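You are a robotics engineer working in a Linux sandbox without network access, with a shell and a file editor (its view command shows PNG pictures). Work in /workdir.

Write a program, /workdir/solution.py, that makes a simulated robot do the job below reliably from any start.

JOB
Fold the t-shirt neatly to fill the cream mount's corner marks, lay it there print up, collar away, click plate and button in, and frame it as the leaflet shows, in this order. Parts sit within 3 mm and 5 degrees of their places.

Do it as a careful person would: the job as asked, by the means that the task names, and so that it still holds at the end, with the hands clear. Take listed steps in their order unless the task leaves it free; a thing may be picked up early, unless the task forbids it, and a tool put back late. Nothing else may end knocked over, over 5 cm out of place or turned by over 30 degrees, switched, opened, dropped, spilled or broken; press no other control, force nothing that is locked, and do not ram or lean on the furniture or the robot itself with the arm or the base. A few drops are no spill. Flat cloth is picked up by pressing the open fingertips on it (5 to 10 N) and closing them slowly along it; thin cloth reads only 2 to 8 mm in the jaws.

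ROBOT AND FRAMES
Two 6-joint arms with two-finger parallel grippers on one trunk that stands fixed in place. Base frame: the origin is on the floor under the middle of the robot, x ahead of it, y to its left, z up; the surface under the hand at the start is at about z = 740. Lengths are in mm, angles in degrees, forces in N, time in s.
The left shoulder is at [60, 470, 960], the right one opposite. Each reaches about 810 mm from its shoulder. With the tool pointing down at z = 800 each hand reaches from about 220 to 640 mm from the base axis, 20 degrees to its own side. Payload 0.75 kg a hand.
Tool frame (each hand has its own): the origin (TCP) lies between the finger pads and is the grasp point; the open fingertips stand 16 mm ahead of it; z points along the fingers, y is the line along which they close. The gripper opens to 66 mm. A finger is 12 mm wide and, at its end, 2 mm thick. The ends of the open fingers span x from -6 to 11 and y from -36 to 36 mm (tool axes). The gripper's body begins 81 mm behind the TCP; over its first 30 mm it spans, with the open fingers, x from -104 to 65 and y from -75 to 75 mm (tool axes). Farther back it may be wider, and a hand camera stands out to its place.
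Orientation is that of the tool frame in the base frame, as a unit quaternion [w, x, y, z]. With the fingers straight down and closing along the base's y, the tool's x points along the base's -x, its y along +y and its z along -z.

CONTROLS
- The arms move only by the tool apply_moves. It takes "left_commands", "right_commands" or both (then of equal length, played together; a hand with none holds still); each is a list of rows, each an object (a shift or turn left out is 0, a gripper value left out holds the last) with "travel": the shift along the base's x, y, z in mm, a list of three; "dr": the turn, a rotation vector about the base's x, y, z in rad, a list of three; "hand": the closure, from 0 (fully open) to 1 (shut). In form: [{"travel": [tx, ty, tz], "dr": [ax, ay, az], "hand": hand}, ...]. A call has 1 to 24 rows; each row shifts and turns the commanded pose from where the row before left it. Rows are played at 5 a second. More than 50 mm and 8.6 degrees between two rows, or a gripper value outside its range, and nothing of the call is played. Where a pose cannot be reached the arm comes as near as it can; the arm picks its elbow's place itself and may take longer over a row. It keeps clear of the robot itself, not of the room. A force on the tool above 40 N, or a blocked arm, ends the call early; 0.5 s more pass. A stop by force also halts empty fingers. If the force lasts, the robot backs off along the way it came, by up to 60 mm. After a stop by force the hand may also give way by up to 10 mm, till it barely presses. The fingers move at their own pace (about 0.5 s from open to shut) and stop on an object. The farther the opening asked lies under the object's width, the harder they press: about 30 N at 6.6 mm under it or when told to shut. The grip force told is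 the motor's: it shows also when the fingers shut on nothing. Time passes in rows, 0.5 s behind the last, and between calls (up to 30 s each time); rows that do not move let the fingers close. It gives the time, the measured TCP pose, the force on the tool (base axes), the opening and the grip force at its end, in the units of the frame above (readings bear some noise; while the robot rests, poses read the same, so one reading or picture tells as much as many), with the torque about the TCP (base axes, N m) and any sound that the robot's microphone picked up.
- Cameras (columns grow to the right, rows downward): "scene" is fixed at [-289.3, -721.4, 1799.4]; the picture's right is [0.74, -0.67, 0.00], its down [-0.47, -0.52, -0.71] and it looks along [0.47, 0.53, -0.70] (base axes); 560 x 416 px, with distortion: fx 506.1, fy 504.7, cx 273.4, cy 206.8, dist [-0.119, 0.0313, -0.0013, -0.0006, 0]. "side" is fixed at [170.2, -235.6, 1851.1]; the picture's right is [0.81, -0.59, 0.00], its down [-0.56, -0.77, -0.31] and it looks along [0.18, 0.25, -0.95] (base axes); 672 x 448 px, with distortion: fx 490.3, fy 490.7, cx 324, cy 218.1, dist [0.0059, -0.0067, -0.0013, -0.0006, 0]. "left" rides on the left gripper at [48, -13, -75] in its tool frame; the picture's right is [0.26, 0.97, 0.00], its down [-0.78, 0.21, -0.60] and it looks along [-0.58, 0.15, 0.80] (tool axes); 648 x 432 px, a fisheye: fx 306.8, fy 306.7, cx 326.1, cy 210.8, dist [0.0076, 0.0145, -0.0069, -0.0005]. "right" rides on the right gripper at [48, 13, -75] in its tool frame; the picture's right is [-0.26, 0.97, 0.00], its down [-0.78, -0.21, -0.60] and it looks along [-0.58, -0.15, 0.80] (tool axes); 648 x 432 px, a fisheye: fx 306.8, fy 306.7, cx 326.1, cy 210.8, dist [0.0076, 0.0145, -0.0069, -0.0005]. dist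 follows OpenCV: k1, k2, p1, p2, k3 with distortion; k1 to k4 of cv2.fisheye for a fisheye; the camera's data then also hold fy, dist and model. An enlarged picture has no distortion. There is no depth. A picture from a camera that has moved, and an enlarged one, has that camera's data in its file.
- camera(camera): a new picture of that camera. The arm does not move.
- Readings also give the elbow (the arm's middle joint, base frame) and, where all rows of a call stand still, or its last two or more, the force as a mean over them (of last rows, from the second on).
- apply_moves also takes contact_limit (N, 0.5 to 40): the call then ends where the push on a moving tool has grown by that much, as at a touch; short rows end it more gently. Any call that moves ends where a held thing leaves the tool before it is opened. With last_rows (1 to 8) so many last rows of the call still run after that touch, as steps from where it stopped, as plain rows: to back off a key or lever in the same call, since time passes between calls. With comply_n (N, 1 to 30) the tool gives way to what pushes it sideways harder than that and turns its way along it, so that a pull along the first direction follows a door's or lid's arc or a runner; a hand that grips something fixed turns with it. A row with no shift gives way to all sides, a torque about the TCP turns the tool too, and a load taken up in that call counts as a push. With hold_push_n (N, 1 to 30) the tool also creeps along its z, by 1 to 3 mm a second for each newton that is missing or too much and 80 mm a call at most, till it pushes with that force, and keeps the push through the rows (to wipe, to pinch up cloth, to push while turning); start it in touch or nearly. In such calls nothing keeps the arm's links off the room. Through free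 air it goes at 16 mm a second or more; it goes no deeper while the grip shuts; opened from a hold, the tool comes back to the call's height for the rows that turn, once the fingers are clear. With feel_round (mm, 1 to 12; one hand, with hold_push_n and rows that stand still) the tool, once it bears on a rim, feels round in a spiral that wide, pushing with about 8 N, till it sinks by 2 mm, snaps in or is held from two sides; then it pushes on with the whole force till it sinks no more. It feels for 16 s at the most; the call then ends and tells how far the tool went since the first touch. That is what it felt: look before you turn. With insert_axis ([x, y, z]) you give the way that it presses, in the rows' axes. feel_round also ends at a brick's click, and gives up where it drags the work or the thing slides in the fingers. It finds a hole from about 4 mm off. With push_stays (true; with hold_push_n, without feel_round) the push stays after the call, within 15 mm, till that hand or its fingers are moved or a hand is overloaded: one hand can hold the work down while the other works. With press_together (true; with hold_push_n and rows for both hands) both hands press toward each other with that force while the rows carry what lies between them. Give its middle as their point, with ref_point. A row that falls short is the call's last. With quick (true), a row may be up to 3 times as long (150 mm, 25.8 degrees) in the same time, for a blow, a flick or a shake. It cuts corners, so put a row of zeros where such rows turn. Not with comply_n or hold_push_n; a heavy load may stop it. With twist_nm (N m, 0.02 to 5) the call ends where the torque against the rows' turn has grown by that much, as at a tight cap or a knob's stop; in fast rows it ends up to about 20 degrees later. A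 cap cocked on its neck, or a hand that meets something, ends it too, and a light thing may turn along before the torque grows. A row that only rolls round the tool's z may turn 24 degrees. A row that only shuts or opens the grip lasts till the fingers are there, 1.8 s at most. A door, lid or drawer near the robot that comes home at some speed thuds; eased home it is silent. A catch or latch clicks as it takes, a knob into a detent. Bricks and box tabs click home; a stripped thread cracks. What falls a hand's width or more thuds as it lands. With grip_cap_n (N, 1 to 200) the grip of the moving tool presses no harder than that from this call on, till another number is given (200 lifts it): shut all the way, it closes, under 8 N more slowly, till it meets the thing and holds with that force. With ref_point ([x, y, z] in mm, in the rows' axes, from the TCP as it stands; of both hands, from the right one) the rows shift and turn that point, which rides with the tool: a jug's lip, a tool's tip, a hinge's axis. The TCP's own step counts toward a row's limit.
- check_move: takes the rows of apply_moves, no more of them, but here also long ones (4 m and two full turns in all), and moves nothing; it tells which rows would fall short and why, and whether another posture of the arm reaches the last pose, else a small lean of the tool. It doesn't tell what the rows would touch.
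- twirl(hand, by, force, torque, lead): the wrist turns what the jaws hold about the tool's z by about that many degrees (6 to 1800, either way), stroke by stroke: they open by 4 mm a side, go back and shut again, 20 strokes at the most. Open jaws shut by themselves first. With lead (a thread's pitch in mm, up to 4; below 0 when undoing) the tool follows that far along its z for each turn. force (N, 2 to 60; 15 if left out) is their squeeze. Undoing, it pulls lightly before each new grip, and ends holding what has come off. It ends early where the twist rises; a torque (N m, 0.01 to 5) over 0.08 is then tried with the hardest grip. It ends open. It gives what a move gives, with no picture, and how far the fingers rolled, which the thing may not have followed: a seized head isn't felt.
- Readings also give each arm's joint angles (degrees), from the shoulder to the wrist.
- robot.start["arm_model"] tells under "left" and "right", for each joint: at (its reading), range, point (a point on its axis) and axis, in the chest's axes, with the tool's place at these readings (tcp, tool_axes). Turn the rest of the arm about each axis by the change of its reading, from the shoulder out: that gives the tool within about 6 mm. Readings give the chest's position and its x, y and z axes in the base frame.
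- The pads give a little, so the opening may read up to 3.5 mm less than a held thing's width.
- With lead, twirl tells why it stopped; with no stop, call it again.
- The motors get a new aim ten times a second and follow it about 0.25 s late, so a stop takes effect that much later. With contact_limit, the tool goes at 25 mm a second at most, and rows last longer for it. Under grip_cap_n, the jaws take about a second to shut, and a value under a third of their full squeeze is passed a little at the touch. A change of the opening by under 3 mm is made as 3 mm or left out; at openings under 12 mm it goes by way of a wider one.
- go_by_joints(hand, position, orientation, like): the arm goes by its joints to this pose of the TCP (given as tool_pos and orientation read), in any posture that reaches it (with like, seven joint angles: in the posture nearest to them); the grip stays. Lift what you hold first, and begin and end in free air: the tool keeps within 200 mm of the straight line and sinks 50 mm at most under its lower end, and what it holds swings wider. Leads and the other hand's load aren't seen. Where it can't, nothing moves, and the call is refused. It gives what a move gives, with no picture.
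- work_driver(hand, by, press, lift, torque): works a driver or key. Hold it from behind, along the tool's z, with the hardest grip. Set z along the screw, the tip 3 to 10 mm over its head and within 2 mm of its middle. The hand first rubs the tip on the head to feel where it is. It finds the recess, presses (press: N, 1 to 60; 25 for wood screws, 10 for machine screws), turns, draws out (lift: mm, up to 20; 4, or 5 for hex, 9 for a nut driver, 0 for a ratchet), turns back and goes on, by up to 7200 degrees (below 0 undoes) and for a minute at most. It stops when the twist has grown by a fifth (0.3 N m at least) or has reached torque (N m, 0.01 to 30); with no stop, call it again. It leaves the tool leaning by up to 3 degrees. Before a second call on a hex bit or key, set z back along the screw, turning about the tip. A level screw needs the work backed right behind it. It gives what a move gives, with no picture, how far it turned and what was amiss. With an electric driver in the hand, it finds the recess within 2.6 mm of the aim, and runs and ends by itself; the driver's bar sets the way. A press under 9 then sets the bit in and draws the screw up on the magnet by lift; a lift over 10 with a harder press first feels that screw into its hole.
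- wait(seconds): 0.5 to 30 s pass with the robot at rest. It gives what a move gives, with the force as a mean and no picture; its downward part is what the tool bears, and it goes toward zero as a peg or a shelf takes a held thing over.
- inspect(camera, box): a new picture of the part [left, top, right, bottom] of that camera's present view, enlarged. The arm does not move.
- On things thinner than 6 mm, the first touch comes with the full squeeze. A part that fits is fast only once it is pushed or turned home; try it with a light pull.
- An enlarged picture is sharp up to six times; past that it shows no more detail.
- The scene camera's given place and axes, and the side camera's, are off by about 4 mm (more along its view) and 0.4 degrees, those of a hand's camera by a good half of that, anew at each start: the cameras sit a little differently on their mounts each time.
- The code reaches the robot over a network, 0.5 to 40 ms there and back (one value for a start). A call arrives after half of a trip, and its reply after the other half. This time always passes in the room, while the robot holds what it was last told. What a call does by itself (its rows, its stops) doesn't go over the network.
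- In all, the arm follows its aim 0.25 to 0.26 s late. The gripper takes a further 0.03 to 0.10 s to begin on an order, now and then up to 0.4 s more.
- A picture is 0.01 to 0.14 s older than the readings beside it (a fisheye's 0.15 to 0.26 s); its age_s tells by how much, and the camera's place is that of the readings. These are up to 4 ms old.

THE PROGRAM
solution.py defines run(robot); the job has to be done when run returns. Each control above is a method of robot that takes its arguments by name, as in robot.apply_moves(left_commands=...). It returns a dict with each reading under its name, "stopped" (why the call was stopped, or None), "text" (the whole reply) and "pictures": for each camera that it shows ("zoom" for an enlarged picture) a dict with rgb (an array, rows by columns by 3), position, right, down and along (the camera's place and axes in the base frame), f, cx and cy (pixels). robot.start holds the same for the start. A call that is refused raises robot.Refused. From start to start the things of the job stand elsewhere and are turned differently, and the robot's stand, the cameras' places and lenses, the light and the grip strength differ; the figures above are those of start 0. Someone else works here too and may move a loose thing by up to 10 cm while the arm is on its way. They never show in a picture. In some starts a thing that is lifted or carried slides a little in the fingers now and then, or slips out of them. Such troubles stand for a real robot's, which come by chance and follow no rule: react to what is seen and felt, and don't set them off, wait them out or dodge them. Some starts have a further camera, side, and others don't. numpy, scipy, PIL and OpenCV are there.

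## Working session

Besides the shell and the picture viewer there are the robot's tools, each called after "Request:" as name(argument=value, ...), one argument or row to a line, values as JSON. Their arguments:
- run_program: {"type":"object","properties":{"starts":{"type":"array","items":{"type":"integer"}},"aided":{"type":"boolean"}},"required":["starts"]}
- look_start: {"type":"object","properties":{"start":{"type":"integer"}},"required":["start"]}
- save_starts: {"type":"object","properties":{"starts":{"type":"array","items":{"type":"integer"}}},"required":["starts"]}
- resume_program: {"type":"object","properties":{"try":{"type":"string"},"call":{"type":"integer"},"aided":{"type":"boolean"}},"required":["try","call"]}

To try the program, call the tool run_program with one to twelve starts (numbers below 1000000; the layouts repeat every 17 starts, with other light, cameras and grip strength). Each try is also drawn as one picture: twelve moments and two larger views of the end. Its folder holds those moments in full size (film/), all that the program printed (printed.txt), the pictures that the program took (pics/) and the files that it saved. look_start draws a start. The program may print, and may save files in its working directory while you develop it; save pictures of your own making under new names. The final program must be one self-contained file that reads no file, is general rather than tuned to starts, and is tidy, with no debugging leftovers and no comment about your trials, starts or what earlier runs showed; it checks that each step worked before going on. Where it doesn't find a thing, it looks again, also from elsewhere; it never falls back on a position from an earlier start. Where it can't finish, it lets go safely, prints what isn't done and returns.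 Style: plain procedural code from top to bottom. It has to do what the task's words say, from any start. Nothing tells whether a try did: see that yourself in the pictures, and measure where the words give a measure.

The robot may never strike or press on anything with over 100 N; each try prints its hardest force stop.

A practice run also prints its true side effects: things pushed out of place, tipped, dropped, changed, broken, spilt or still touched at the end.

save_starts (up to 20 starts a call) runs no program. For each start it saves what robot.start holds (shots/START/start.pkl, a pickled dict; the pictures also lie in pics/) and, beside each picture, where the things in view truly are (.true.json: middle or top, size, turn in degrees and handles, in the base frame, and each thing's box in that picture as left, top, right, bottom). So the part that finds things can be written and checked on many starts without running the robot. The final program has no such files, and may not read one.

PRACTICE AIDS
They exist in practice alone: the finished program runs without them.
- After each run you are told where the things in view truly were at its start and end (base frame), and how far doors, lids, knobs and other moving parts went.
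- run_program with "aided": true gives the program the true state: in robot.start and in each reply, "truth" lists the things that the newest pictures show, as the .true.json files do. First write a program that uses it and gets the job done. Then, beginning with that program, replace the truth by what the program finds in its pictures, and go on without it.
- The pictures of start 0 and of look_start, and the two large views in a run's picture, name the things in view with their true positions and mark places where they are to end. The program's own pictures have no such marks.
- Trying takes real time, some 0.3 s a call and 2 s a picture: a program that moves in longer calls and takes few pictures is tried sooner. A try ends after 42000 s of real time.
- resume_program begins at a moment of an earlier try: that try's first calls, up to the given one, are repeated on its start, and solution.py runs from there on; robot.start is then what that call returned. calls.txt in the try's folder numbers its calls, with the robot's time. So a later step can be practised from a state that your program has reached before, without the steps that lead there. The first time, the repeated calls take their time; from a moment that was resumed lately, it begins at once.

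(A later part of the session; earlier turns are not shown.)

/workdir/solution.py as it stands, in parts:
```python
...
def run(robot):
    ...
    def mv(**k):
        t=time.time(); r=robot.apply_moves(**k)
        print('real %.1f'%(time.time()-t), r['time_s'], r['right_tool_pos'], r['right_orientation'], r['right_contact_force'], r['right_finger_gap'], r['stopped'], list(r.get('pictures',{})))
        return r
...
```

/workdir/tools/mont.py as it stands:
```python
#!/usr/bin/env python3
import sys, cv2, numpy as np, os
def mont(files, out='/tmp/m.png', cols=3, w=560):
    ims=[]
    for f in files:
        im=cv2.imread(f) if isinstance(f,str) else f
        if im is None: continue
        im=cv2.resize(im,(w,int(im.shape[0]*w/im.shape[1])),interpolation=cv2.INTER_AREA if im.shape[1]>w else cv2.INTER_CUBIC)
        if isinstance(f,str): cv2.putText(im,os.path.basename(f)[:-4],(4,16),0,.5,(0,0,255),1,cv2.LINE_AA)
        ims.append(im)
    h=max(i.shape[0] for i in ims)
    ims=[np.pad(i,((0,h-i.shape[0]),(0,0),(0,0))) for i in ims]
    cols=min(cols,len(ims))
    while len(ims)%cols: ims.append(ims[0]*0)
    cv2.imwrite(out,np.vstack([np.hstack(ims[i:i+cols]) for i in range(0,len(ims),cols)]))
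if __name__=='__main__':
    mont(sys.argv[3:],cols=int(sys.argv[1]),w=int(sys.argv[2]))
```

View /tmp/m.png

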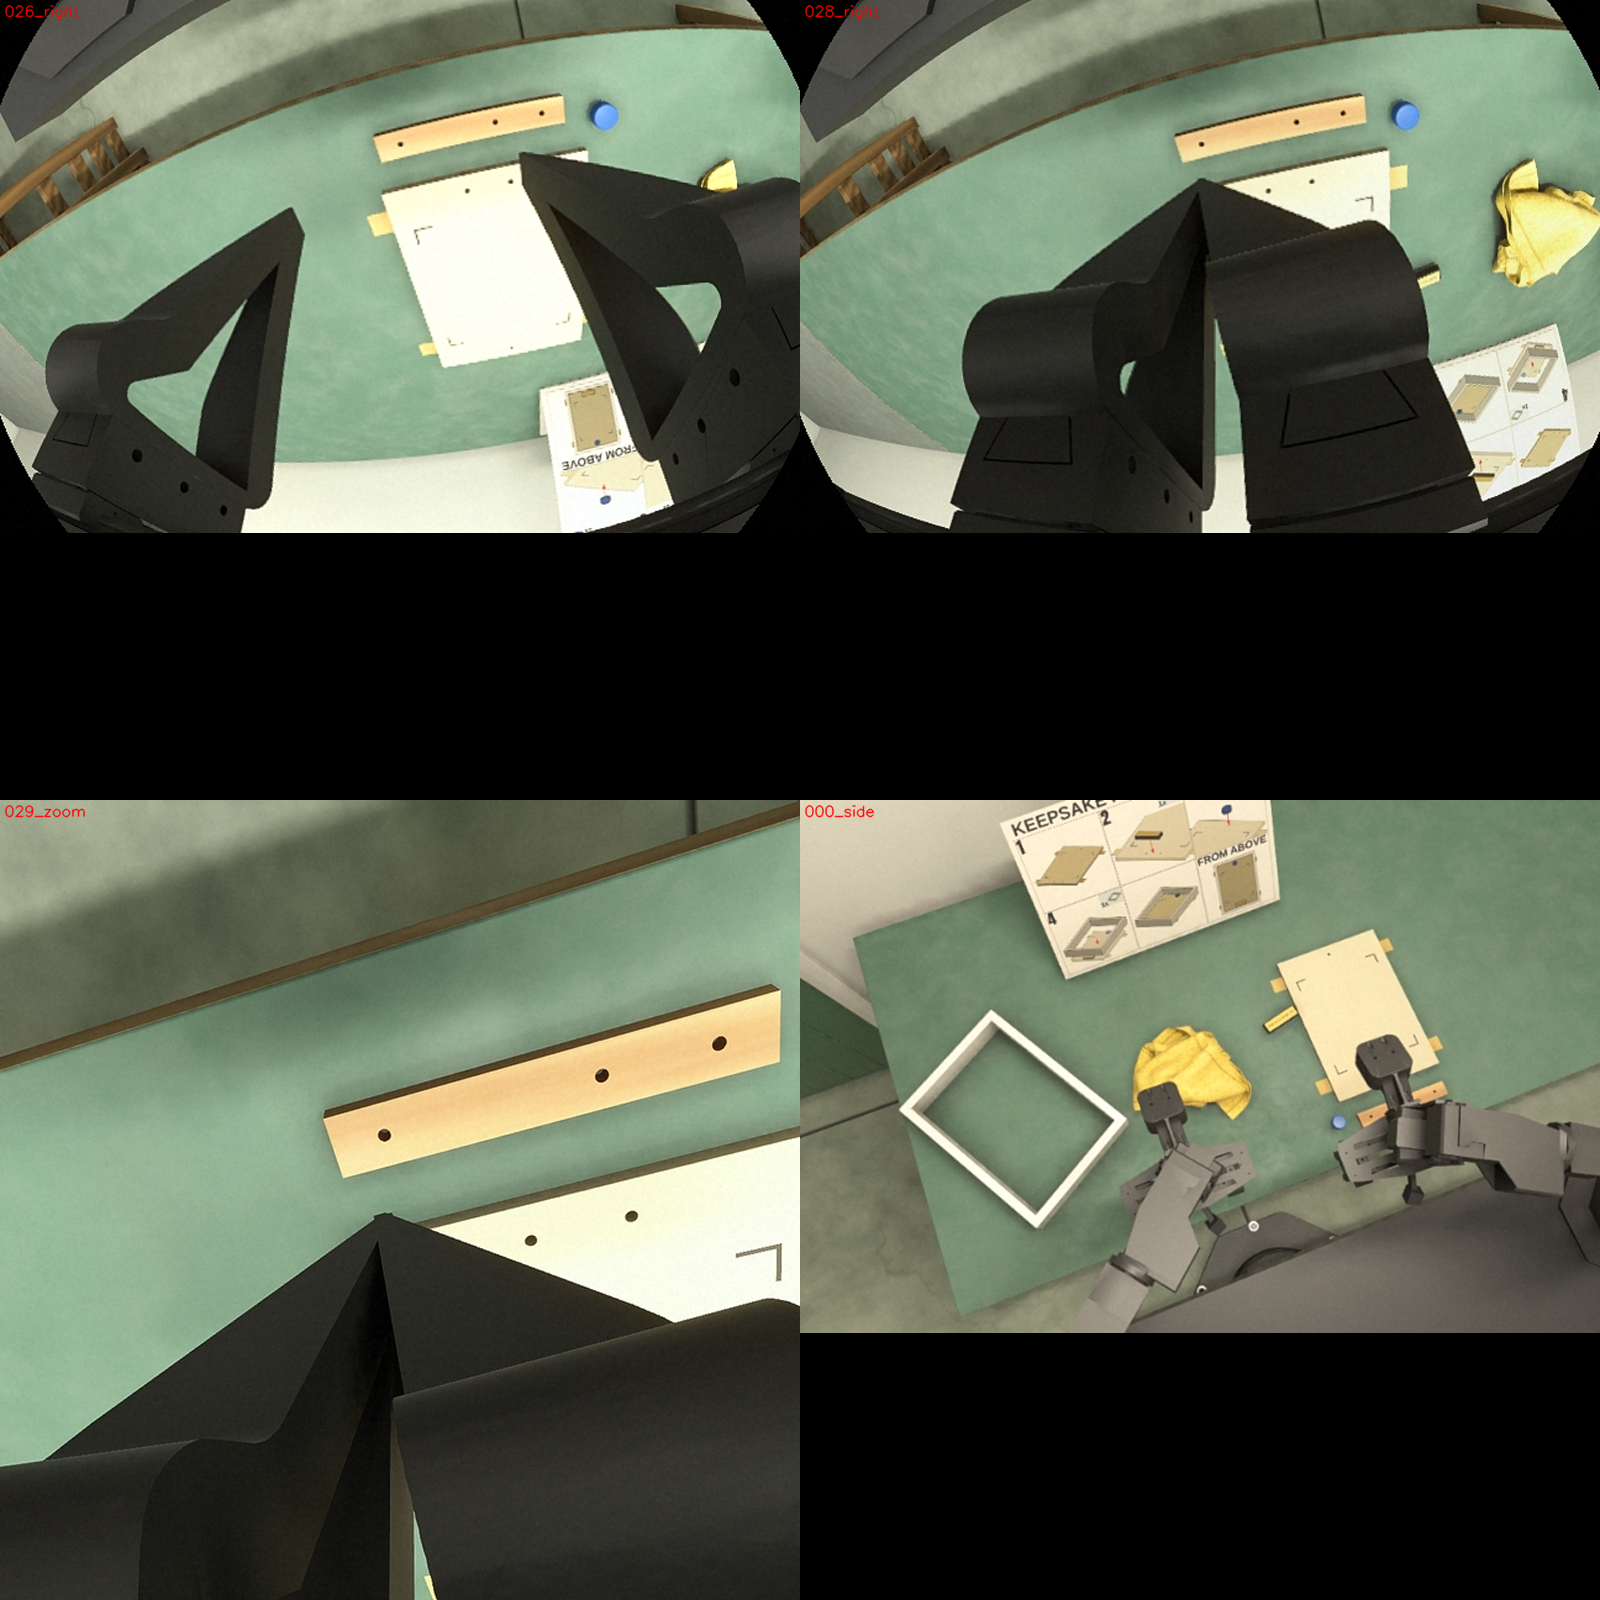

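Request:
save_starts(
  starts=[17,18,19,22,25,34,39,42,100,101,102,1000,1001,5000,5001,99999,123456,654321],
)

```text
shots/17: start.pkl, pics/000_scene.true.json, pics/000_right.true.json, pics/000_left.true.json, pics/000_side.true.json
shots/18: start.pkl, pics/000_scene.true.json, pics/000_right.true.json, pics/000_left.true.json, pics/000_side.true.json
shots/19: start.pkl, pics/000_scene.true.json, pics/000_right.true.json, pics/000_left.true.json, pics/000_side.true.json
shots/22: start.pkl, pics/000_scene.true.json, pics/000_right.true.json, pics/000_left.true.json, pics/000_side.true.json
shots/25: start.pkl, pics/000_scene.true.json, pics/000_right.true.json, pics/000_left.true.json, pics/000_side.true.json
shots/34: start.pkl, pics/000_scene.true.json, pics/000_right.true.json, pics/000_left.true.json, pics/000_side.true.json
shots/39: start.pkl, pics/000_scene.true.json, pics/000_right.true.json, pics/000_left.true.json, pics/000_side.true.json
shots/42: start.pkl, pics/000_scene.true.json, pics/000_right.true.json, pics/000_left.true.json, pics/000_side.true.json
shots/100: start.pkl, pics/000_scene.true.json, pics/000_right.true.json, pics/000_left.true.json, pics/000_side.true.json
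shots/101: start.pkl, pics/000_scene.true.json, pics/000_right.true.json, pics/000_left.true.json, pics/000_side.true.json
shots/102: start.pkl, pics/000_scene.true.json, pics/000_right.true.json, pics/000_left.true.json, pics/000_side.true.json
shots/1000: start.pkl, pics/000_scene.true.json, pics/000_right.true.json, pics/000_left.true.json, pics/000_side.true.json
shots/1001: start.pkl, pics/000_scene.true.json, pics/000_right.true.json, pics/000_left.true.json, pics/000_side.true.json
shots/5000: start.pkl, pics/000_scene.true.json, pics/000_right.true.json, pics/000_left.true.json, pics/000_side.true.json
shots/5001: start.pkl, pics/000_scene.true.json, pics/000_right.true.json, pics/000_left.true.json, pics/000_side.true.json
shots/99999: start.pkl, pics/000_scene.true.json, pics/000_right.true.json, pics/000_left.true.json, pics/000_side.true.json
shots/123456: start.pkl, pics/000_scene.true.json, pics/000_right.true.json, pics/000_left.true.json, pics/000_side.true.json
shots/654321: start.pkl, pics/000_scene.true.json, pics/000_right.true.json, pics/000_left.true.json, pics/000_side.true.json
```

```bash
cd /workdir; cat > dev/geo.py <<'E'
import numpy as np, cv2
def project(c, P):
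    P=np.asarray(P,float); d=P-np.asarray(c['position'])
    x,y,z=d@np.asarray(c['right']),d@np.asarray(c['down']),d@np.asarray(c['along'])
    k=c.get('dist'); fy=c.get('fy',c['f'])
    if c.get('model')=='fisheye':
        r=np.hypot(x,y); t=np.arctan2(r,z); td=t*(1+k[0]*t**2+k[1]*t**4+k[2]*t**6+k[3]*t**8)
        u,v=x*td/np.maximum(r,1e-9),y*td/np.maximum(r,1e-9)
    else:
        z=np.maximum(z,1e-3); u,v=x/z,y/z
        if k is not None:
            r2=np.minimum(u*u+v*v,1.5); g=1+k[0]*r2+k[1]*r2**2+k[4]*r2**3
            u,v=u*g+2*k[2]*u*v+k[3]*(r2+2*u*u), v*g+k[2]*(r2+2*v*v)+2*k[3]*u*v
    return np.stack([c['f']*u+c['cx'],fy*v+c['cy']],-1)
def ortho(c,x0,x1,y0,y1,z,res=1.0):
    X,Y=np.meshgrid(np.arange(x1,x0,-res),np.arange(y1,y0,-res),indexing='ij')
    uv=project(c,np.stack([X,Y,X*0+z],-1)).astype(np.float32)
    return cv2.remap(c['rgb'],uv[...,0],uv[...,1],cv2.INTER_LINEAR)
E
python3 - <<'E'
import pickle, json, numpy as np, cv2, glob,sys,os
sys.path+=['dev','tools']
from geo import *; from mont import mont
ims=[]
for s in sorted(map(int,os.listdir('shots'))):
    d=pickle.load(open(f'shots/{s}/start.pkl','rb'))
    th={}
    for f in glob.glob(f'shots/{s}/pics/*.true.json'):
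        for t in json.load(open(f))['things']: th[t['name']]=t
    p=d['pictures']; sh=th['yellow baby t-shirt']; oc=np.array(sh['own_corners'])-sh['centre']
    a=np.degrees(np.arctan2(*(oc[1]-oc[0])[1::-1]))
    print(s,s%17,p['scene']['position'].round(),round(p['scene']['f']),p['side']['position'].round(),round(p['side']['f']),sh['centre'],round(a),np.hypot(oc[:,0],oc[:,1]).round(),th['open box frame']['centre'][:2],th['keepsake plate']['centre'][:2],th['keepsake plate']['tilt'],th['keepsake button']['tilt'])
    if s<17:
        im=ortho(p['side'],150,1000,-800,650,740,2.6)[:,:,::-1].copy(); cv2.putText(im,str(s),(5,30),0,1,(0,0,255),2); ims.append(im)
mont(ims,cols=3,w=558)
E
```

```text
0 0 [-289. -721. 1799.] 506 [ 170. -236. 1851.] 490 [451.0, 34.0, 763.0] 166 [ 74. 109.  98.  81.] [417.0, 362.0] [308.0, -364.0] 3 0
1 1 [ 726. -453. 1681.] 362 [  94. -213. 2122.] 617 [513.0, 73.0, 763.0] -179 [ 74. 109.  96.  82.] [546.0, 376.0] [593.0, -114.0] 0 0
2 2 [ 595. -684. 1616.] 371 [ 142.  -84. 1870.] 541 [536.0, 28.0, 763.0] 166 [ 73. 109.  98.  81.] [466.0, 253.0] [317.0, -222.0] 0 0
3 3 [  48. -298. 1709.] 375 [ 697.  -83. 2187.] 617 [463.0, 123.0, 763.0] -179 [ 74. 109.  96.  82.] [541.0, 405.0] [396.0, -79.0] 3 0
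4 4 [ 365. -735. 1673.] 335 [  35. -286. 2248.] 617 [513.0, -127.0, 763.0] -179 [ 74. 109.  96.  82.] [529.0, 120.0] [473.0, -260.0] 0 0
5 5 [ 145.  735. 1528.] 376 [ 161.   55. 1857.] 617 [470.0, -33.0, 763.0] -164 [ 74. 110. 101.  84.] [450.0, 294.0] [409.0, -146.0] 38 33
6 6 [ 768.  741. 1460.] 474 [  43.  -49. 1851.] 617 [481.0, -27.0, 763.0] -172 [ 73. 108.  98.  81.] [407.0, 307.0] [336.0, -92.0] 0 0
7 7 [-151.  728. 1864.] 498 [ 176.   87. 1847.] 592 [507.0, -26.0, 763.0] 169 [ 74. 108.  97.  81.] [484.0, 311.0] [329.0, -140.0] 0 0
8 8 [ 802. -588. 1683.] 363 [  32.  -40. 2172.] 617 [471.0, -216.0, 763.0] -166 [ 74. 112. 100.  83.] [428.0, 134.0] [401.0, -323.0] 1 0
9 9 [ -33.  934. 1748.] 488 [ 285.  219. 1845.] 407 [558.0, 34.0, 763.0] -168 [ 74. 108.  98.  82.] [482.0, 337.0] [387.0, -53.0] 0 0
10 10 [ 271.  823. 1477.] 383 [ 117.  -76. 1805.] 500 [513.0, 73.0, 763.0] -180 [ 74. 108.  97.  82.] [546.0, 341.0] [371.0, -115.0] 0 0
11 11 [ 235. -624. 1470.] 426 [ 277.  168. 1840.] 548 [513.0, 73.0, 763.0] -179 [ 74. 109.  96.  82.] [545.0, 365.0] [546.0, -117.0] 0 0
12 12 [-177. -394. 1420.] 430 [ 202.   69. 1831.] 607 [463.0, 123.0, 763.0] -180 [ 74. 108.  97.  82.] [491.0, 406.0] [543.0, -59.0] 0 0
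13 13 [ 795. -421. 1645.] 408 [ 106. -142. 2153.] 617 [463.0, 23.0, 763.0] -179 [ 74. 109.  96.  82.] [461.0, 260.0] [362.0, -185.0] 0 0
14 14 [ -42.  421. 1816.] 482 [  82. -312. 2252.] 617 [555.0, -116.0, 763.0] 179 [ 74. 108.  98.  81.] [553.0, 200.0] [393.0, -148.0] 0 0
15 15 [ 294. -809. 1397.] 434 [ 120.   16. 1853.] 525 [501.0, -27.0, 763.0] -175 [ 74. 108.  97.  82.] [515.0, 319.0] [286.0, -33.0] 0 0
16 16 [ -185. -1208.  1838.] 506 [ 717.  101. 1840.] 617 [513.0, 73.0, 763.0] -180 [ 74. 108.  97.  82.] [556.0, 330.0] [515.0, -100.0] 0 0
17 0 [ 758. -553. 1583.] 418 [   8.   79. 1854.] 569 [451.0, 34.0, 763.0] 167 [ 74. 109.  97.  82.] [418.0, 362.0] [308.0, -364.0] 3 0
18 1 [ 163. -415. 1664.] 366 [ 102.   77. 2157.] 617 [513.0, 73.0, 763.0] -180 [ 74. 108.  97.  82.] [546.0, 377.0] [593.0, -114.0] 0 0
19 2 [ -245. -1258.  1970.] 506 [ 184. -101. 1878.] 525 [536.0, 29.0, 763.0] 166 [ 73. 109.  97.  82.] [466.0, 253.0] [317.0, -222.0] 0 0
22 5 [ 628.  773. 1477.] 417 [ 153.  159. 1846.] 513 [470.0, -33.0, 763.0] -164 [ 74. 110. 101.  84.] [450.0, 294.0] [409.0, -146.0] 38 33
25 8 [-347.  983. 1937.] 506 [ 210.   -6. 1849.] 434 [471.0, -216.0, 763.0] -166 [ 74. 112. 100.  83.] [428.0, 134.0] [401.0, -323.0] 1 0
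34 0 [  58.  858. 1437.] 402 [-127. -113. 2164.] 617 [451.0, 34.0, 763.0] 167 [ 74. 109.  97.  82.] [418.0, 362.0] [308.0, -364.0] 3 0
39 5 [ 829.  380. 1698.] 469 [ -43.   20. 2162.] 617 [470.0, -33.0, 763.0] -164 [ 74. 110. 101.  84.] [450.0, 294.0] [409.0, -146.0] 38 33
42 8 [ 503. -892. 1534.] 370 [ 189. -138. 1857.] 617 [471.0, -216.0, 763.0] -166 [ 74. 112. 100.  83.] [428.0, 134.0] [401.0, -323.0] 1 0
100 15 [ 320. -549. 1695.] 390 [ 140.  157. 1848.] 551 [501.0, -27.0, 763.0] -175 [ 74. 108.  97.  82.] [515.0, 319.0] [286.0, -33.0] 0 0
101 16 [ 125. -792. 1840.] 486 [ 405.   58. 1864.] 525 [513.0, 73.0, 763.0] -179 [ 74. 109.  96.  82.] [556.0, 330.0] [515.0, -100.0] 0 0
102 0 [ 748. -527. 1612.] 402 [  24.  230. 1845.] 603 [451.0, 34.0, 763.0] 167 [ 74. 109.  97.  82.] [418.0, 362.0] [308.0, -364.0] 3 0
1000 14 [ 369. -867. 1450.] 428 [ 221.  127. 1833.] 510 [555.0, -116.0, 763.0] 179 [ 74. 108.  98.  81.] [553.0, 200.0] [393.0, -147.0] 0 0
1001 15 [ 270. -576. 1670.] 406 [ 170.   34. 1864.] 515 [501.0, -27.0, 763.0] -175 [ 74. 108.  97.  82.] [515.0, 319.0] [286.0, -33.0] 0 0
5000 2 [ 249. -752. 1572.] 462 [-3.100e+01 -1.000e+00  2.186e+03] 617 [536.0, 28.0, 763.0] 166 [ 73. 109.  98.  81.] [466.0, 253.0] [317.0, -222.0] 0 0
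5001 3 [ 231. -629. 1505.] 364 [ 195.   54. 1854.] 567 [463.0, 123.0, 763.0] -179 [ 74. 109.  96.  82.] [541.0, 405.0] [396.0, -79.0] 3 0
99999 5 [ 114. -767. 1380.] 462 [ 155.   90. 1854.] 613 [470.0, -33.0, 763.0] -164 [ 74. 110. 101.  84.] [450.0, 294.0] [409.0, -146.0] 38 33
123456 2 [ 117.  772. 1403.] 418 [  46. -193. 2199.] 617 [536.0, 29.0, 763.0] 166 [ 73. 109.  97.  82.] [466.0, 253.0] [317.0, -222.0] 0 0
654321 8 [ 339.  610. 1485.] 367 [  32. -129. 2177.] 617 [471.0, -216.0, 763.0] -166 [ 74. 112. 100.  83.] [428.0, 134.0] [401.0, -323.0] 1 0
```

View /tmp/m.png

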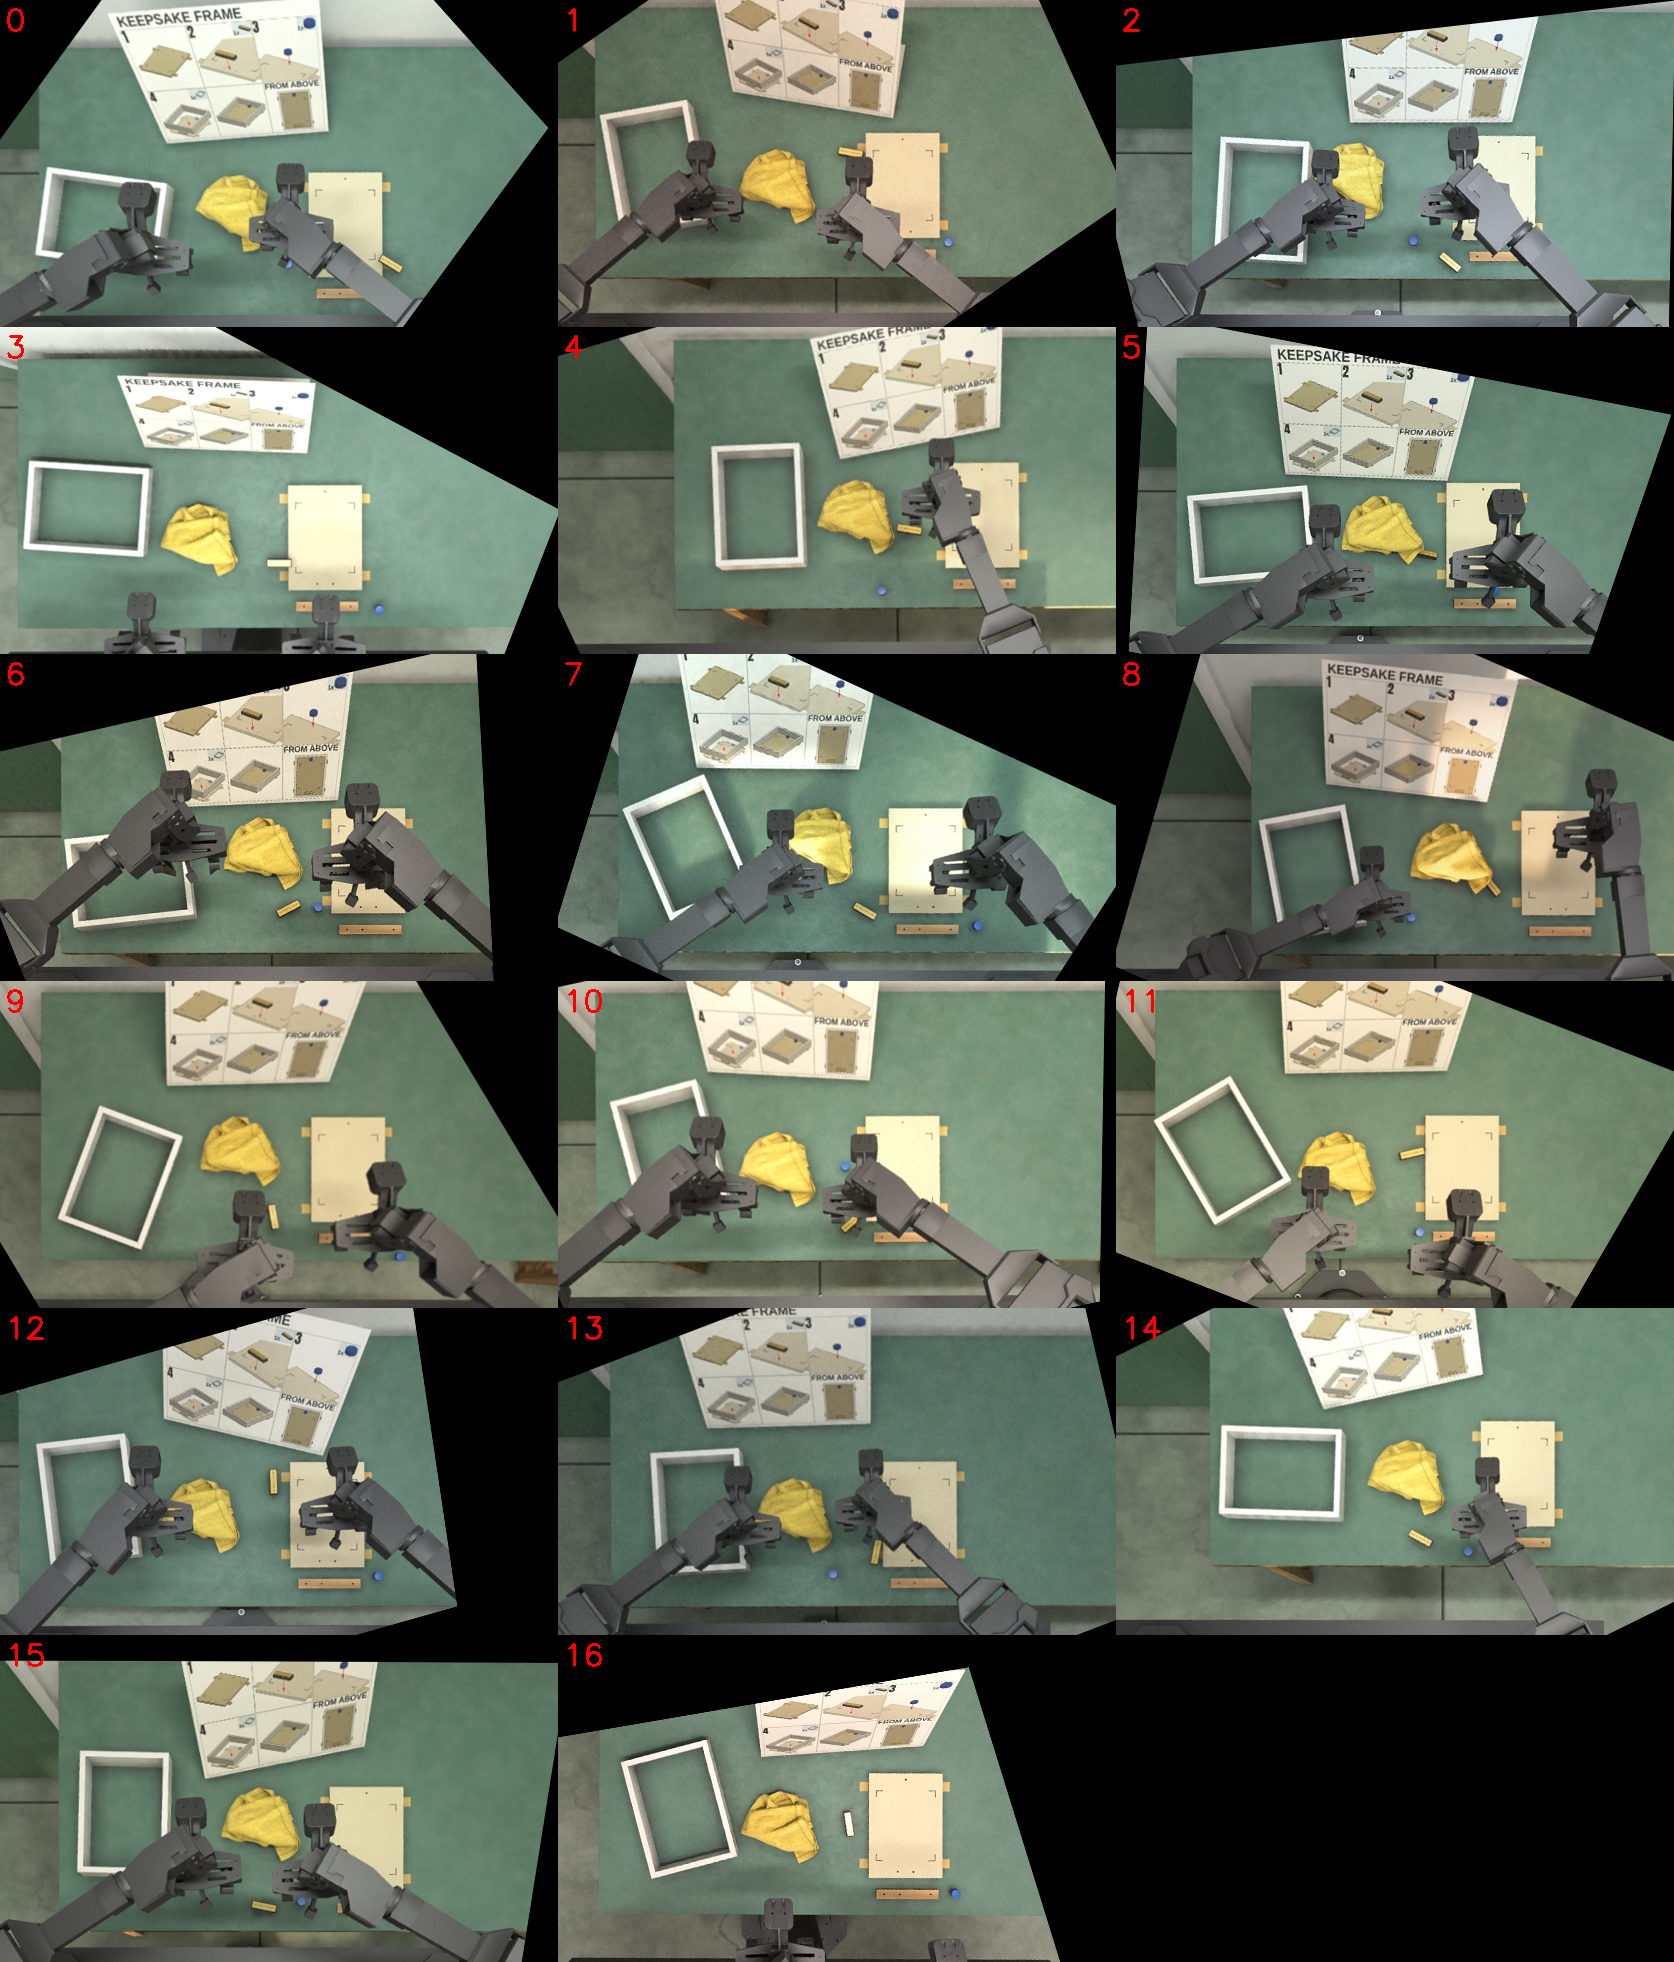

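```bash
cd /workdir; cat > dev/base.py <<'E'
import numpy as np
import cv2
from types import SimpleNamespace
from scipy.spatial.transform import Rotation as Rot

HANDS = ('left', 'right')
TABLE = 740.0
TIP = 16.0
UP = np.array([0.0, 0.0, 1.0])
UPPER_ARM, FOREARM, WRIST = 305.9, 300.0, 199.8
S = SimpleNamespace(cmd={}, grip={}, now={}, shoulder={})
robot = None


def vec(*a):
    return np.array(a, float)


def unit(v):
    return np.asarray(v, float) / max(np.linalg.norm(v), 1e-9)


def turn(rotvec):
    return Rot.from_rotvec(rotvec).as_matrix()


def rotvec(R):
    return Rot.from_matrix(R).as_rotvec()


def pose(hand):
    w, x, y, z = S.now[hand + '_orientation']
    return np.array(S.now[hand + '_tool_pos'], float), Rot.from_quat([x, y, z, w]).as_matrix()


def force(hand):
    return np.array(S.now[hand + '_contact_force'], float)


def gap(hand):
    return S.now[hand + '_finger_gap']


def note(reply):
    S.now.update({k: v for k, v in reply.items() if k != 'pictures'})
    return reply


def begin(r):
    global robot
    robot = r
    note(r.start)
    for h in HANDS:
        S.cmd[h] = pose(h)
        S.grip[h] = 1 - gap(h) / 66
        S.shoulder[h] = vec(60, 470 if h == 'left' else -470, 960)


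def attitude(yaw=0.0, lean=(0.0, 0.0)):
    """Fingers down, turned by yaw from closing along y, tips leaning toward lean (degrees, in x and y)."""
    R = turn(UP * np.radians(yaw)) @ np.diag([-1.0, 1.0, -1.0])
    return turn(np.radians([lean[1], -lean[0], 0.0])) @ R


def joints(hand, p, R):
    """Joint angles for a tool pose, or None out of reach."""
    w = p - WRIST * R[:, 2] - S.shoulder[hand]
    r, d = np.hypot(w[0], w[1]), np.linalg.norm(w)
    if d > UPPER_ARM + FOREARM - 1 or d < 80:
        return None
    az = np.arctan2(w[1], w[0])
    upper = np.arctan2(r, w[2]) - np.arccos((UPPER_ARM ** 2 + d * d - FOREARM ** 2) / (2 * UPPER_ARM * d))
    fore = np.arctan2(r - UPPER_ARM * np.sin(upper), w[2] - UPPER_ARM * np.cos(upper))
    M = (turn(UP * az) @ turn([0, fore, 0])).T @ R
    roll, pitch, spin = Rot.from_matrix(M).as_euler('ZYZ', degrees=True)
    q2 = np.degrees(upper) - 11.3
    return vec(np.degrees(az), q2, np.degrees(fore) - q2, roll, pitch, spin)


def reachable(hand, p, R, margin=3.0):
    q = joints(hand, p, R)
    return q is not None and q[1] < 70 - margin and 11.3 + 4 * margin < q[2] < 175 and 8 < q[4] < 126 - margin and abs(q[5]) < 175 - margin


def outward(hand, p):
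    return unit((np.asarray(p, float) - S.shoulder[hand])[:2])


def lean_for(hand, tip, yaw=0.0, least=0):
    """The most upright attitude with which the fingertips reach this point."""
    for a in range(least, 76, 2):
        R = attitude(yaw, a * outward(hand, tip))
        if reachable(hand, tip - TIP * R[:, 2], R):
            return R
    return None


def tip_of(hand):
    p, R = pose(hand)
    return p + TIP * R[:, 2]


def play(paths, **options):
    """Plays lists of (position, attitude, closure), one entry a row, for one hand or both."""
    n = max(len(v) for v in paths.values())
    for k in range(0, n, 24):
        args = {}
        for h, path in paths.items():
            rows = []
            for i in range(k, min(n, k + 24)):
                p, R, g = path[min(i, len(path) - 1)]
                p0, R0 = S.cmd[h]
                rows.append({'travel': (p - p0).tolist(), 'dr': rotvec(R @ R0.T).tolist(), 'hand': float(np.clip(g, 0, 1))})
                S.cmd[h], S.grip[h] = (p, R), g
            args[h + '_commands'] = rows
        reply = note(robot.apply_moves(**args, **options))
        if reply['stopped'] or 'hold_push_n' in options:
            for h in paths:
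                S.cmd[h] = pose(h)
        if reply['stopped']:
            break
    return reply


def way(tip=None, R=None, opening=None, speed=200.0, rows=1):
    return SimpleNamespace(tip=tip, R=R, opening=opening, speed=speed, rows=rows)


def plan(legs):
    """Rows for legs of fingertip waypoints; each leg is a dict by hand, and the hands keep in step."""
    hands = [h for h in HANDS if any(h in leg for leg in legs)]
    at = {h: (S.cmd[h][0] + TIP * S.cmd[h][1][:, 2], S.cmd[h][1], S.grip[h]) for h in hands}
    paths = {h: [] for h in hands}
    for leg in legs:
        to, n = dict(at), 1
        for h, w in leg.items():
            t0, R0, g0 = at[h]
            to[h] = (t0 if w.tip is None else np.asarray(w.tip, float), R0 if w.R is None else w.R,
                     g0 if w.opening is None else 1 - w.opening / 66)
            angle = np.degrees(np.linalg.norm(rotvec(to[h][1] @ R0.T)))
            n = max(n, w.rows, int(np.ceil(np.linalg.norm(to[h][0] - t0) * 5 / w.speed - 1e-6)), int(np.ceil(angle / 8.4)))
        for h in hands:
            (t0, R0, g0), (t1, R1, g1) = at[h], to[h]
            for s in np.arange(1, n + 1) / n:
                R = turn(s * rotvec(R1 @ R0.T)) @ R0
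                paths[h].append((t0 + s * (t1 - t0) - TIP * R[:, 2], R, g0 + s * (g1 - g0)))
        at = to
    return paths


def go(hand, *ways, **options):
    return play(plan([{hand: w} for w in ways]), **options)


def go_both(*legs, **options):
    return play(plan([dict(zip(HANDS, leg)) for leg in legs]), **options)


def project(c, P):
    d = np.asarray(P, float) - c['position']
    x, y, z = d @ c['right'], d @ c['down'], d @ c['along']
    k = c.get('dist')
    if c.get('model') == 'fisheye':
        r = np.maximum(np.hypot(x, y), 1e-9)
        t = np.arctan2(r, z)
        g = t * (1 + k[0] * t ** 2 + k[1] * t ** 4 + k[2] * t ** 6 + k[3] * t ** 8) / r
        u, v = x * g, y * g
    else:
        z = np.maximum(z, 1e-3)
        u, v = x / z, y / z
        if k is not None:
            r2 = np.minimum(u * u + v * v, 1.5)
            g = 1 + k[0] * r2 + k[1] * r2 ** 2 + k[4] * r2 ** 3
            u, v = u * g + 2 * k[2] * u * v + k[3] * (r2 + 2 * u * u), v * g + k[2] * (r2 + 2 * v * v) + 2 * k[3] * u * v
    return np.stack([c['f'] * u + c['cx'], c.get('fy', c['f']) * v + c['cy']], -1)


def rays(c, uv):
    uv = np.asarray(uv, float)
    n = ((uv - (c['cx'], c['cy'])) / (c['f'], c.get('fy', c['f']))).reshape(-1, 1, 2)
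    k = c.get('dist')
    if c.get('model') == 'fisheye':
        td = np.maximum(np.linalg.norm(n, axis=-1, keepdims=True), 1e-9)
        t = td.copy()
        for _ in range(8):
            t = td / (1 + k[0] * t ** 2 + k[1] * t ** 4 + k[2] * t ** 6 + k[3] * t ** 8)
        d = np.concatenate([n / td * np.sin(t), np.cos(t)], -1)
    else:
        if k is not None:
            n = cv2.undistortPoints(n, np.eye(3), np.asarray(k, float))
        d = np.concatenate([n, np.ones_like(n[..., :1])], -1)
    d = d.reshape(uv.shape[:-1] + (3,)) @ np.array([c['right'], c['down'], c['along']])
    return d / np.linalg.norm(d, axis=-1, keepdims=True)


def on_plane(c, uv, z):
    d = rays(c, uv)
    return c['position'] + d * ((z - c['position'][2]) / d[..., 2:])


def picture(camera):
    return robot.camera(camera=camera)['pictures'][camera]
E
cat > dev/devtools.py <<'E'


# ---- development harness
import pickle, time, os, sys, glob, copy, json
class Logged:
    def __init__(s, r, n=0):
        s.r, s.n, s.start, s.Refused = r, n, r.start, r.Refused
        s.t0 = time.time(); s.pending = False
        s.log = open('log.txt', 'w')
    def flush(s):
        if s.pending:
            os.makedirs('state', exist_ok=True)
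            pickle.dump({k: v for k, v in vars(S).items()}, open('state/%d.pkl' % s.n, 'wb'))
    def __getattr__(s, name):
        f = getattr(s.r, name)
        def call(**k):
            s.flush()
            t = time.time(); rep = f(**k); s.n += 1; s.pending = True
            o = {a: (len(b) if a.endswith('commands') else b) for a, b in k.items()}
            line = '#%d %s %s real %.1f/%.0f' % (s.n, name, o, time.time() - t, time.time() - s.t0)
            if 'time_s' in rep:
                line += ' t=%.1f' % rep['time_s']
                for h in HANDS:
                    if h + '_commands' in k or name == 'wait':
                        line += ' | %s %s F%s gap %.1f' % (h[0], rep[h + '_tool_pos'], rep[h + '_contact_force'], rep[h + '_finger_gap'])
                extra = [l for l in rep['text'].split('\n') if not l.startswith(('time_s', 'left_', 'right_', 'chest')) and 'joints allow' not in l]
                line += ' ' + str(extra) if extra else ''
            if rep.get('stopped'): line += ' STOP ' + str(rep['stopped'])
            s.log.write(line + '\n'); s.log.flush()
            os.makedirs('shots', exist_ok=True)
            for c, p in rep.get('pictures', {}).items():
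                q = dict(p); q['rgb'] = cv2.imencode('.jpg', p['rgb'][:, :, ::-1], [cv2.IMWRITE_JPEG_QUALITY, 97])[1]
                pickle.dump({'cam': q, 'name': k.get('camera'), 'zoom': c == 'zoom', 'now': {a: b for a, b in S.now.items() if a not in ('text', 'arm_model')}, 'truth': rep.get('truth')}, open('shots/%d.pkl' % s.n, 'wb'))
            if rep.get('truth'): S.truth = {**getattr(S, 'truth', {}), **{t['name'].split()[-1]: t for t in rep['truth']}}
            return rep
        return call
def say(*a):
    robot.log.write(' '.join(str(x) for x in a) + '\n'); robot.log.flush()
def dev_begin(r, run=None, call=0):
    global robot
    np.set_printoptions(precision=1, suppress=True, linewidth=200)
    if run is None:
        begin(Logged(r))
    else:
        robot = Logged(r, call)
        vars(S).update(pickle.load(open(glob.glob('/workdir/runs/%03d_*/state/%d.pkl' % (run, call))[0], 'rb')))
    if r.start.get('truth'): S.truth = {**getattr(S, 'truth', {}), **{t['name'].split()[-1]: t for t in r.start['truth']}}
def snap(name, cam='side', centre=(480, 0, 760), half=300):
    c = S.cams[cam]
    P = np.array(centre, float) + half * np.array([[1, 1, 0], [1, -1, 0], [-1, 1, 0], [-1, -1, 0]]) * .75
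    uv = project(c, P); h, w = S.sizes[cam]
    box = [int(max(0, uv[:, 0].min())), int(max(0, uv[:, 1].min())), int(min(w, uv[:, 0].max())), int(min(h, uv[:, 1].max()))]
    p = robot.inspect(camera=cam, box=box)['pictures']['zoom']
    cv2.imwrite('v_%03d_%s_%s.png' % (robot.n, name, cam), p['rgb'][:, :, ::-1])
    return p
def keep_cams():
    S.cams = {k: {a: b for a, b in v.items() if a != 'rgb'} for k, v in robot.start['pictures'].items()}
    S.sizes = {k: v['rgb'].shape[:2] for k, v in robot.start['pictures'].items()}
def shirt():
    t = S.truth['t-shirt']; say('shirt', {k: t.get(k) for k in ('centre', 'own_corners', 'neck', 'lies_open', 'top_z')}); return t
E
cat > tools/b <<'E'
#!/bin/bash
# usage: tools/b exp.py  (experiment on stdin if no file)
cd /workdir
cat dev/base.py $(ls dev/p_*.py 2>/dev/null) dev/devtools.py > solution.py
cat >> solution.py
python3 -m py_compile solution.py && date
E
chmod +x tools/b
python3 - <<'E'
import sys,pickle; sys.path.insert(0,'/workdir/dev')
from base import *
import base
class R: start=pickle.load(open('/workdir/shots/11/start.pkl','rb'))
begin(R)
for h in HANDS: print(joints(h,*pose(h)).round(1), S.now[h+'_joint angles'])
E
```

```text
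[-50.9  11.9  85.1   0.   84.2 -50.8] [50.9, 12.0, 0.0, 85.0, 0.0, 84.3, 50.7]
[60.5 15.9 68.7 -0.  96.5 60.3] [60.5, 16.0, 0.0, 68.6, 0.1, 96.6, 60.2]
```

```bash
cd /workdir; tools/b <<'E'
def run(r):
    dev_begin(r); keep_cams()
    go_both((way([300,380,1020],attitude(0)),way([300,-380,1020],attitude(0))))
    t=shirt()
    snap('heap','side',t['centre'],150); snap('heap','scene',t['centre'],150)
    snap('mount','side',[495,-253,749],220); snap('mount','scene',[495,-253,749],200)
    B=np.array(t['own_corners'][1])+[8,12,0]; B[2]=TABLE
    R=lean_for('right',B,yaw=0,least=0); say(R)
    go('right',way(B+[0,0,100],R,40),way(B+[0,0,25]))
    snap('over','scene',B,100); snap('over','side',B,100); picture('right')
    go('right',way(B+[0,0,-15],speed=25),contact_limit=6)
    snap('touch','scene',B,100); picture('right')
    go('right',way(rows=3),way(opening=0,rows=10),way(rows=2),hold_push_n=7)
    snap('shut','scene',B,100); picture('right')
    go('right',way(B+[0,0,60],speed=100)); shirt()
    snap('lift','scene',t['centre'],200); picture('right')
    go('right',way(B+[0,0,200],speed=100)); shirt()
    snap('lift','scene',[480,30,850],250)
    go('right',way(B+[0,0,420],speed=100)); shirt()
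    snap('lift','scene',[450,30,950],350); snap('lift','side',[450,30,950],350)
E
```

```text
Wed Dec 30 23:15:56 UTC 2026
```

Request:
run_program(
  starts=[11],
  aided=true,
)

```text
start 11: the program ran to its end; ended at 17 s after 23 calls; force stops 0; side effects: baby tee is still touched; picture: runs/005_start11/film.png
truly, at the start (base frame, mm): yellow baby t-shirt middle [513.0, 73.0, 763.0], its own corners (two of the hem, then the upper outer ends) [[569.0, 24.0, 775.0], [417.0, 22.0, 742.0], [499.0, 168.0, 741.0], [588.0, 41.0, 767.0]], the middle of its top edge [579.0, 28.0, 742.0], 25% lying open; open box frame middle [545.0, 365.0, 764.0], turned 120.0 degrees; keepsake plate middle [546.0, -117.0, 748.0], turned 103.0 degrees; keepsake button middle [343.0, -137.0, 748.0], turned 35.0 degrees; peg holder middle [333.0, -253.0, 744.0], turned -90.0 degrees
truly, at the end (base frame, mm): yellow baby t-shirt middle [497.0, 68.0, 788.0], its own corners (two of the hem, then the upper outer ends) [[562.0, 17.0, 764.0], [417.0, 36.0, 931.0], [488.0, 171.0, 741.0], [590.0, 43.0, 765.0]], the middle of its top edge [576.0, 23.0, 742.0], 25% lying open; open box frame middle [545.0, 365.0, 764.0], turned 120.0 degrees; keepsake plate middle [546.0, -117.0, 748.0], turned 103.0 degrees; keepsake button middle [343.0, -137.0, 748.0], turned 35.0 degrees; peg holder middle [333.0, -253.0, 744.0], turned -90.0 degrees; leaflet middle [855.0, 3.0, 873.0], turned -89.0 degrees
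```

```bash
cd /workdir; d=$(ls -d runs/* | tail -1); cat $d/log.txt | cut -c1-420; tools/mont.py 4 480 $d/v_*.png $d/pics/0[0-9][0-9]_right.png
```

```text
#1 apply_moves {'left_commands': 8, 'right_commands': 8} real 2.4/2 t=2.2 | l [302.1, 376.6, 1040.8] F[7.3, -3.3, 2.7] gap 66.0 | r [299.2, -378.1, 1041.2] F[5.9, 2.8, 3.7] gap 66.0
shirt {'centre': [513.0, 73.0, 763.0], 'own_corners': [[569.0, 24.0, 775.0], [417.0, 22.0, 742.0], [499.0, 168.0, 741.0], [588.0, 41.0, 767.0]], 'neck': [579.0, 28.0, 742.0], 'lies_open': 0.25, 'top_z': 810.0}
#2 inspect {'camera': 'side', 'box': [254, 162, 398, 302]} real 0.8/3
#3 inspect {'camera': 'scene', 'box': [190, 178, 313, 264]} real 0.6/4
#4 inspect {'camera': 'side', 'box': [370, 91, 581, 286]} real 0.5/4
#5 inspect {'camera': 'scene', 'box': [209, 251, 419, 416]} real 0.4/5
[[-1.  -0.   0.1]
 [ 0.   1.   0.1]
 [-0.1  0.1 -1. ]]
#6 apply_moves {'right_commands': 14} real 5.0/10 t=6.2 | r [423.9, 28.0, 781.5] F[0.2, -1.4, 3.3] gap 39.3
#7 inspect {'camera': 'scene', 'box': [181, 216, 265, 279]} real 0.7/11
#8 inspect {'camera': 'side', 'box': [311, 219, 407, 314]} real 0.5/11
#9 camera {'camera': 'right'} real 1.4/13
#10 apply_moves {'right_commands': 8, 'contact_limit': 6} real 13.6/26 t=8.3 | r [425.4, 30.1, 761.9] F[11.0, 15.0, -0.4] gap 39.3 ["stopped in row 8 (right hand): the force on the tool changed by as much as was asked; the commanded pose now lies on the row's line, as far along as the tool got"] STOP stopped in row 8 (right hand): the force on the tool changed by as much as was asked; the commanded pose now lies on t
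#11 inspect {'camera': 'scene', 'box': [181, 216, 265, 279]} real 0.7/27
#12 camera {'camera': 'right'} real 1.2/28
#13 apply_moves {'right_commands': 15, 'hold_push_n': 7} real 50.6/79 t=12.9 | r [431.4, 39.8, 758.6] F[-3.3, -3.6, 10.5] gap 2.1
#14 inspect {'camera': 'scene', 'box': [181, 216, 265, 279]} real 0.8/80
#15 camera {'camera': 'right'} real 1.3/81
#16 apply_moves {'right_commands': 3} real 14.3/95 t=14.0 | r [420.2, 24.0, 787.3] F[12.4, 16.0, -5.4] gap 2.1
shirt {'centre': [510.0, 72.0, 764.0], 'own_corners': [[567.0, 23.0, 774.0], [414.0, 33.0, 769.0], [499.0, 169.0, 741.0], [586.0, 41.0, 767.0]], 'neck': [579.0, 27.0, 742.0], 'lies_open': 0.25, 'top_z': 807.0}
#17 inspect {'camera': 'scene', 'box': [172, 167, 335, 283]} real 0.6/96
#18 camera {'camera': 'right'} real 1.3/97
#19 apply_moves {'right_commands': 7} real 23.0/120 t=16.1 | r [422.8, 28.0, 940.5] F[-8.8, -11.7, -1.7] gap 2.1
shirt {'centre': [497.0, 69.0, 784.0], 'own_corners': [[561.0, 18.0, 768.0], [417.0, 36.0, 922.0], [489.0, 171.0, 741.0], [586.0, 41.0, 767.0]], 'neck': [576.0, 23.0, 742.0], 'lies_open': 0.24, 'top_z': 933.0}
#20 inspect {'camera': 'scene', 'box': [138, 141, 362, 299]} real 0.7/121
#21 apply_moves {'right_commands': 11} real 7.1/128 t=16.8 | r [422.4, 27.4, 950.2] F[-3.8, -5.3, 0.6] gap 2.1 ['right hand out of reach, approached as far as the arm can: row 1 (row 1: the arm is stretched; short by 11.0 mm and 0.0 degrees)']
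shirt {'centre': [497.0, 68.0, 788.0], 'own_corners': [[562.0, 17.0, 764.0], [417.0, 36.0, 931.0], [488.0, 171.0, 741.0], [590.0, 43.0, 765.0]], 'neck': [576.0, 23.0, 742.0], 'lies_open': 0.25, 'top_z': 942.0}
#22 inspect {'camera': 'scene', 'box': [77, 91, 413, 322]} real 0.7/129
#23 inspect {'camera': 'side', 'box': [166, 48, 577, 448]} real 0.7/129
```

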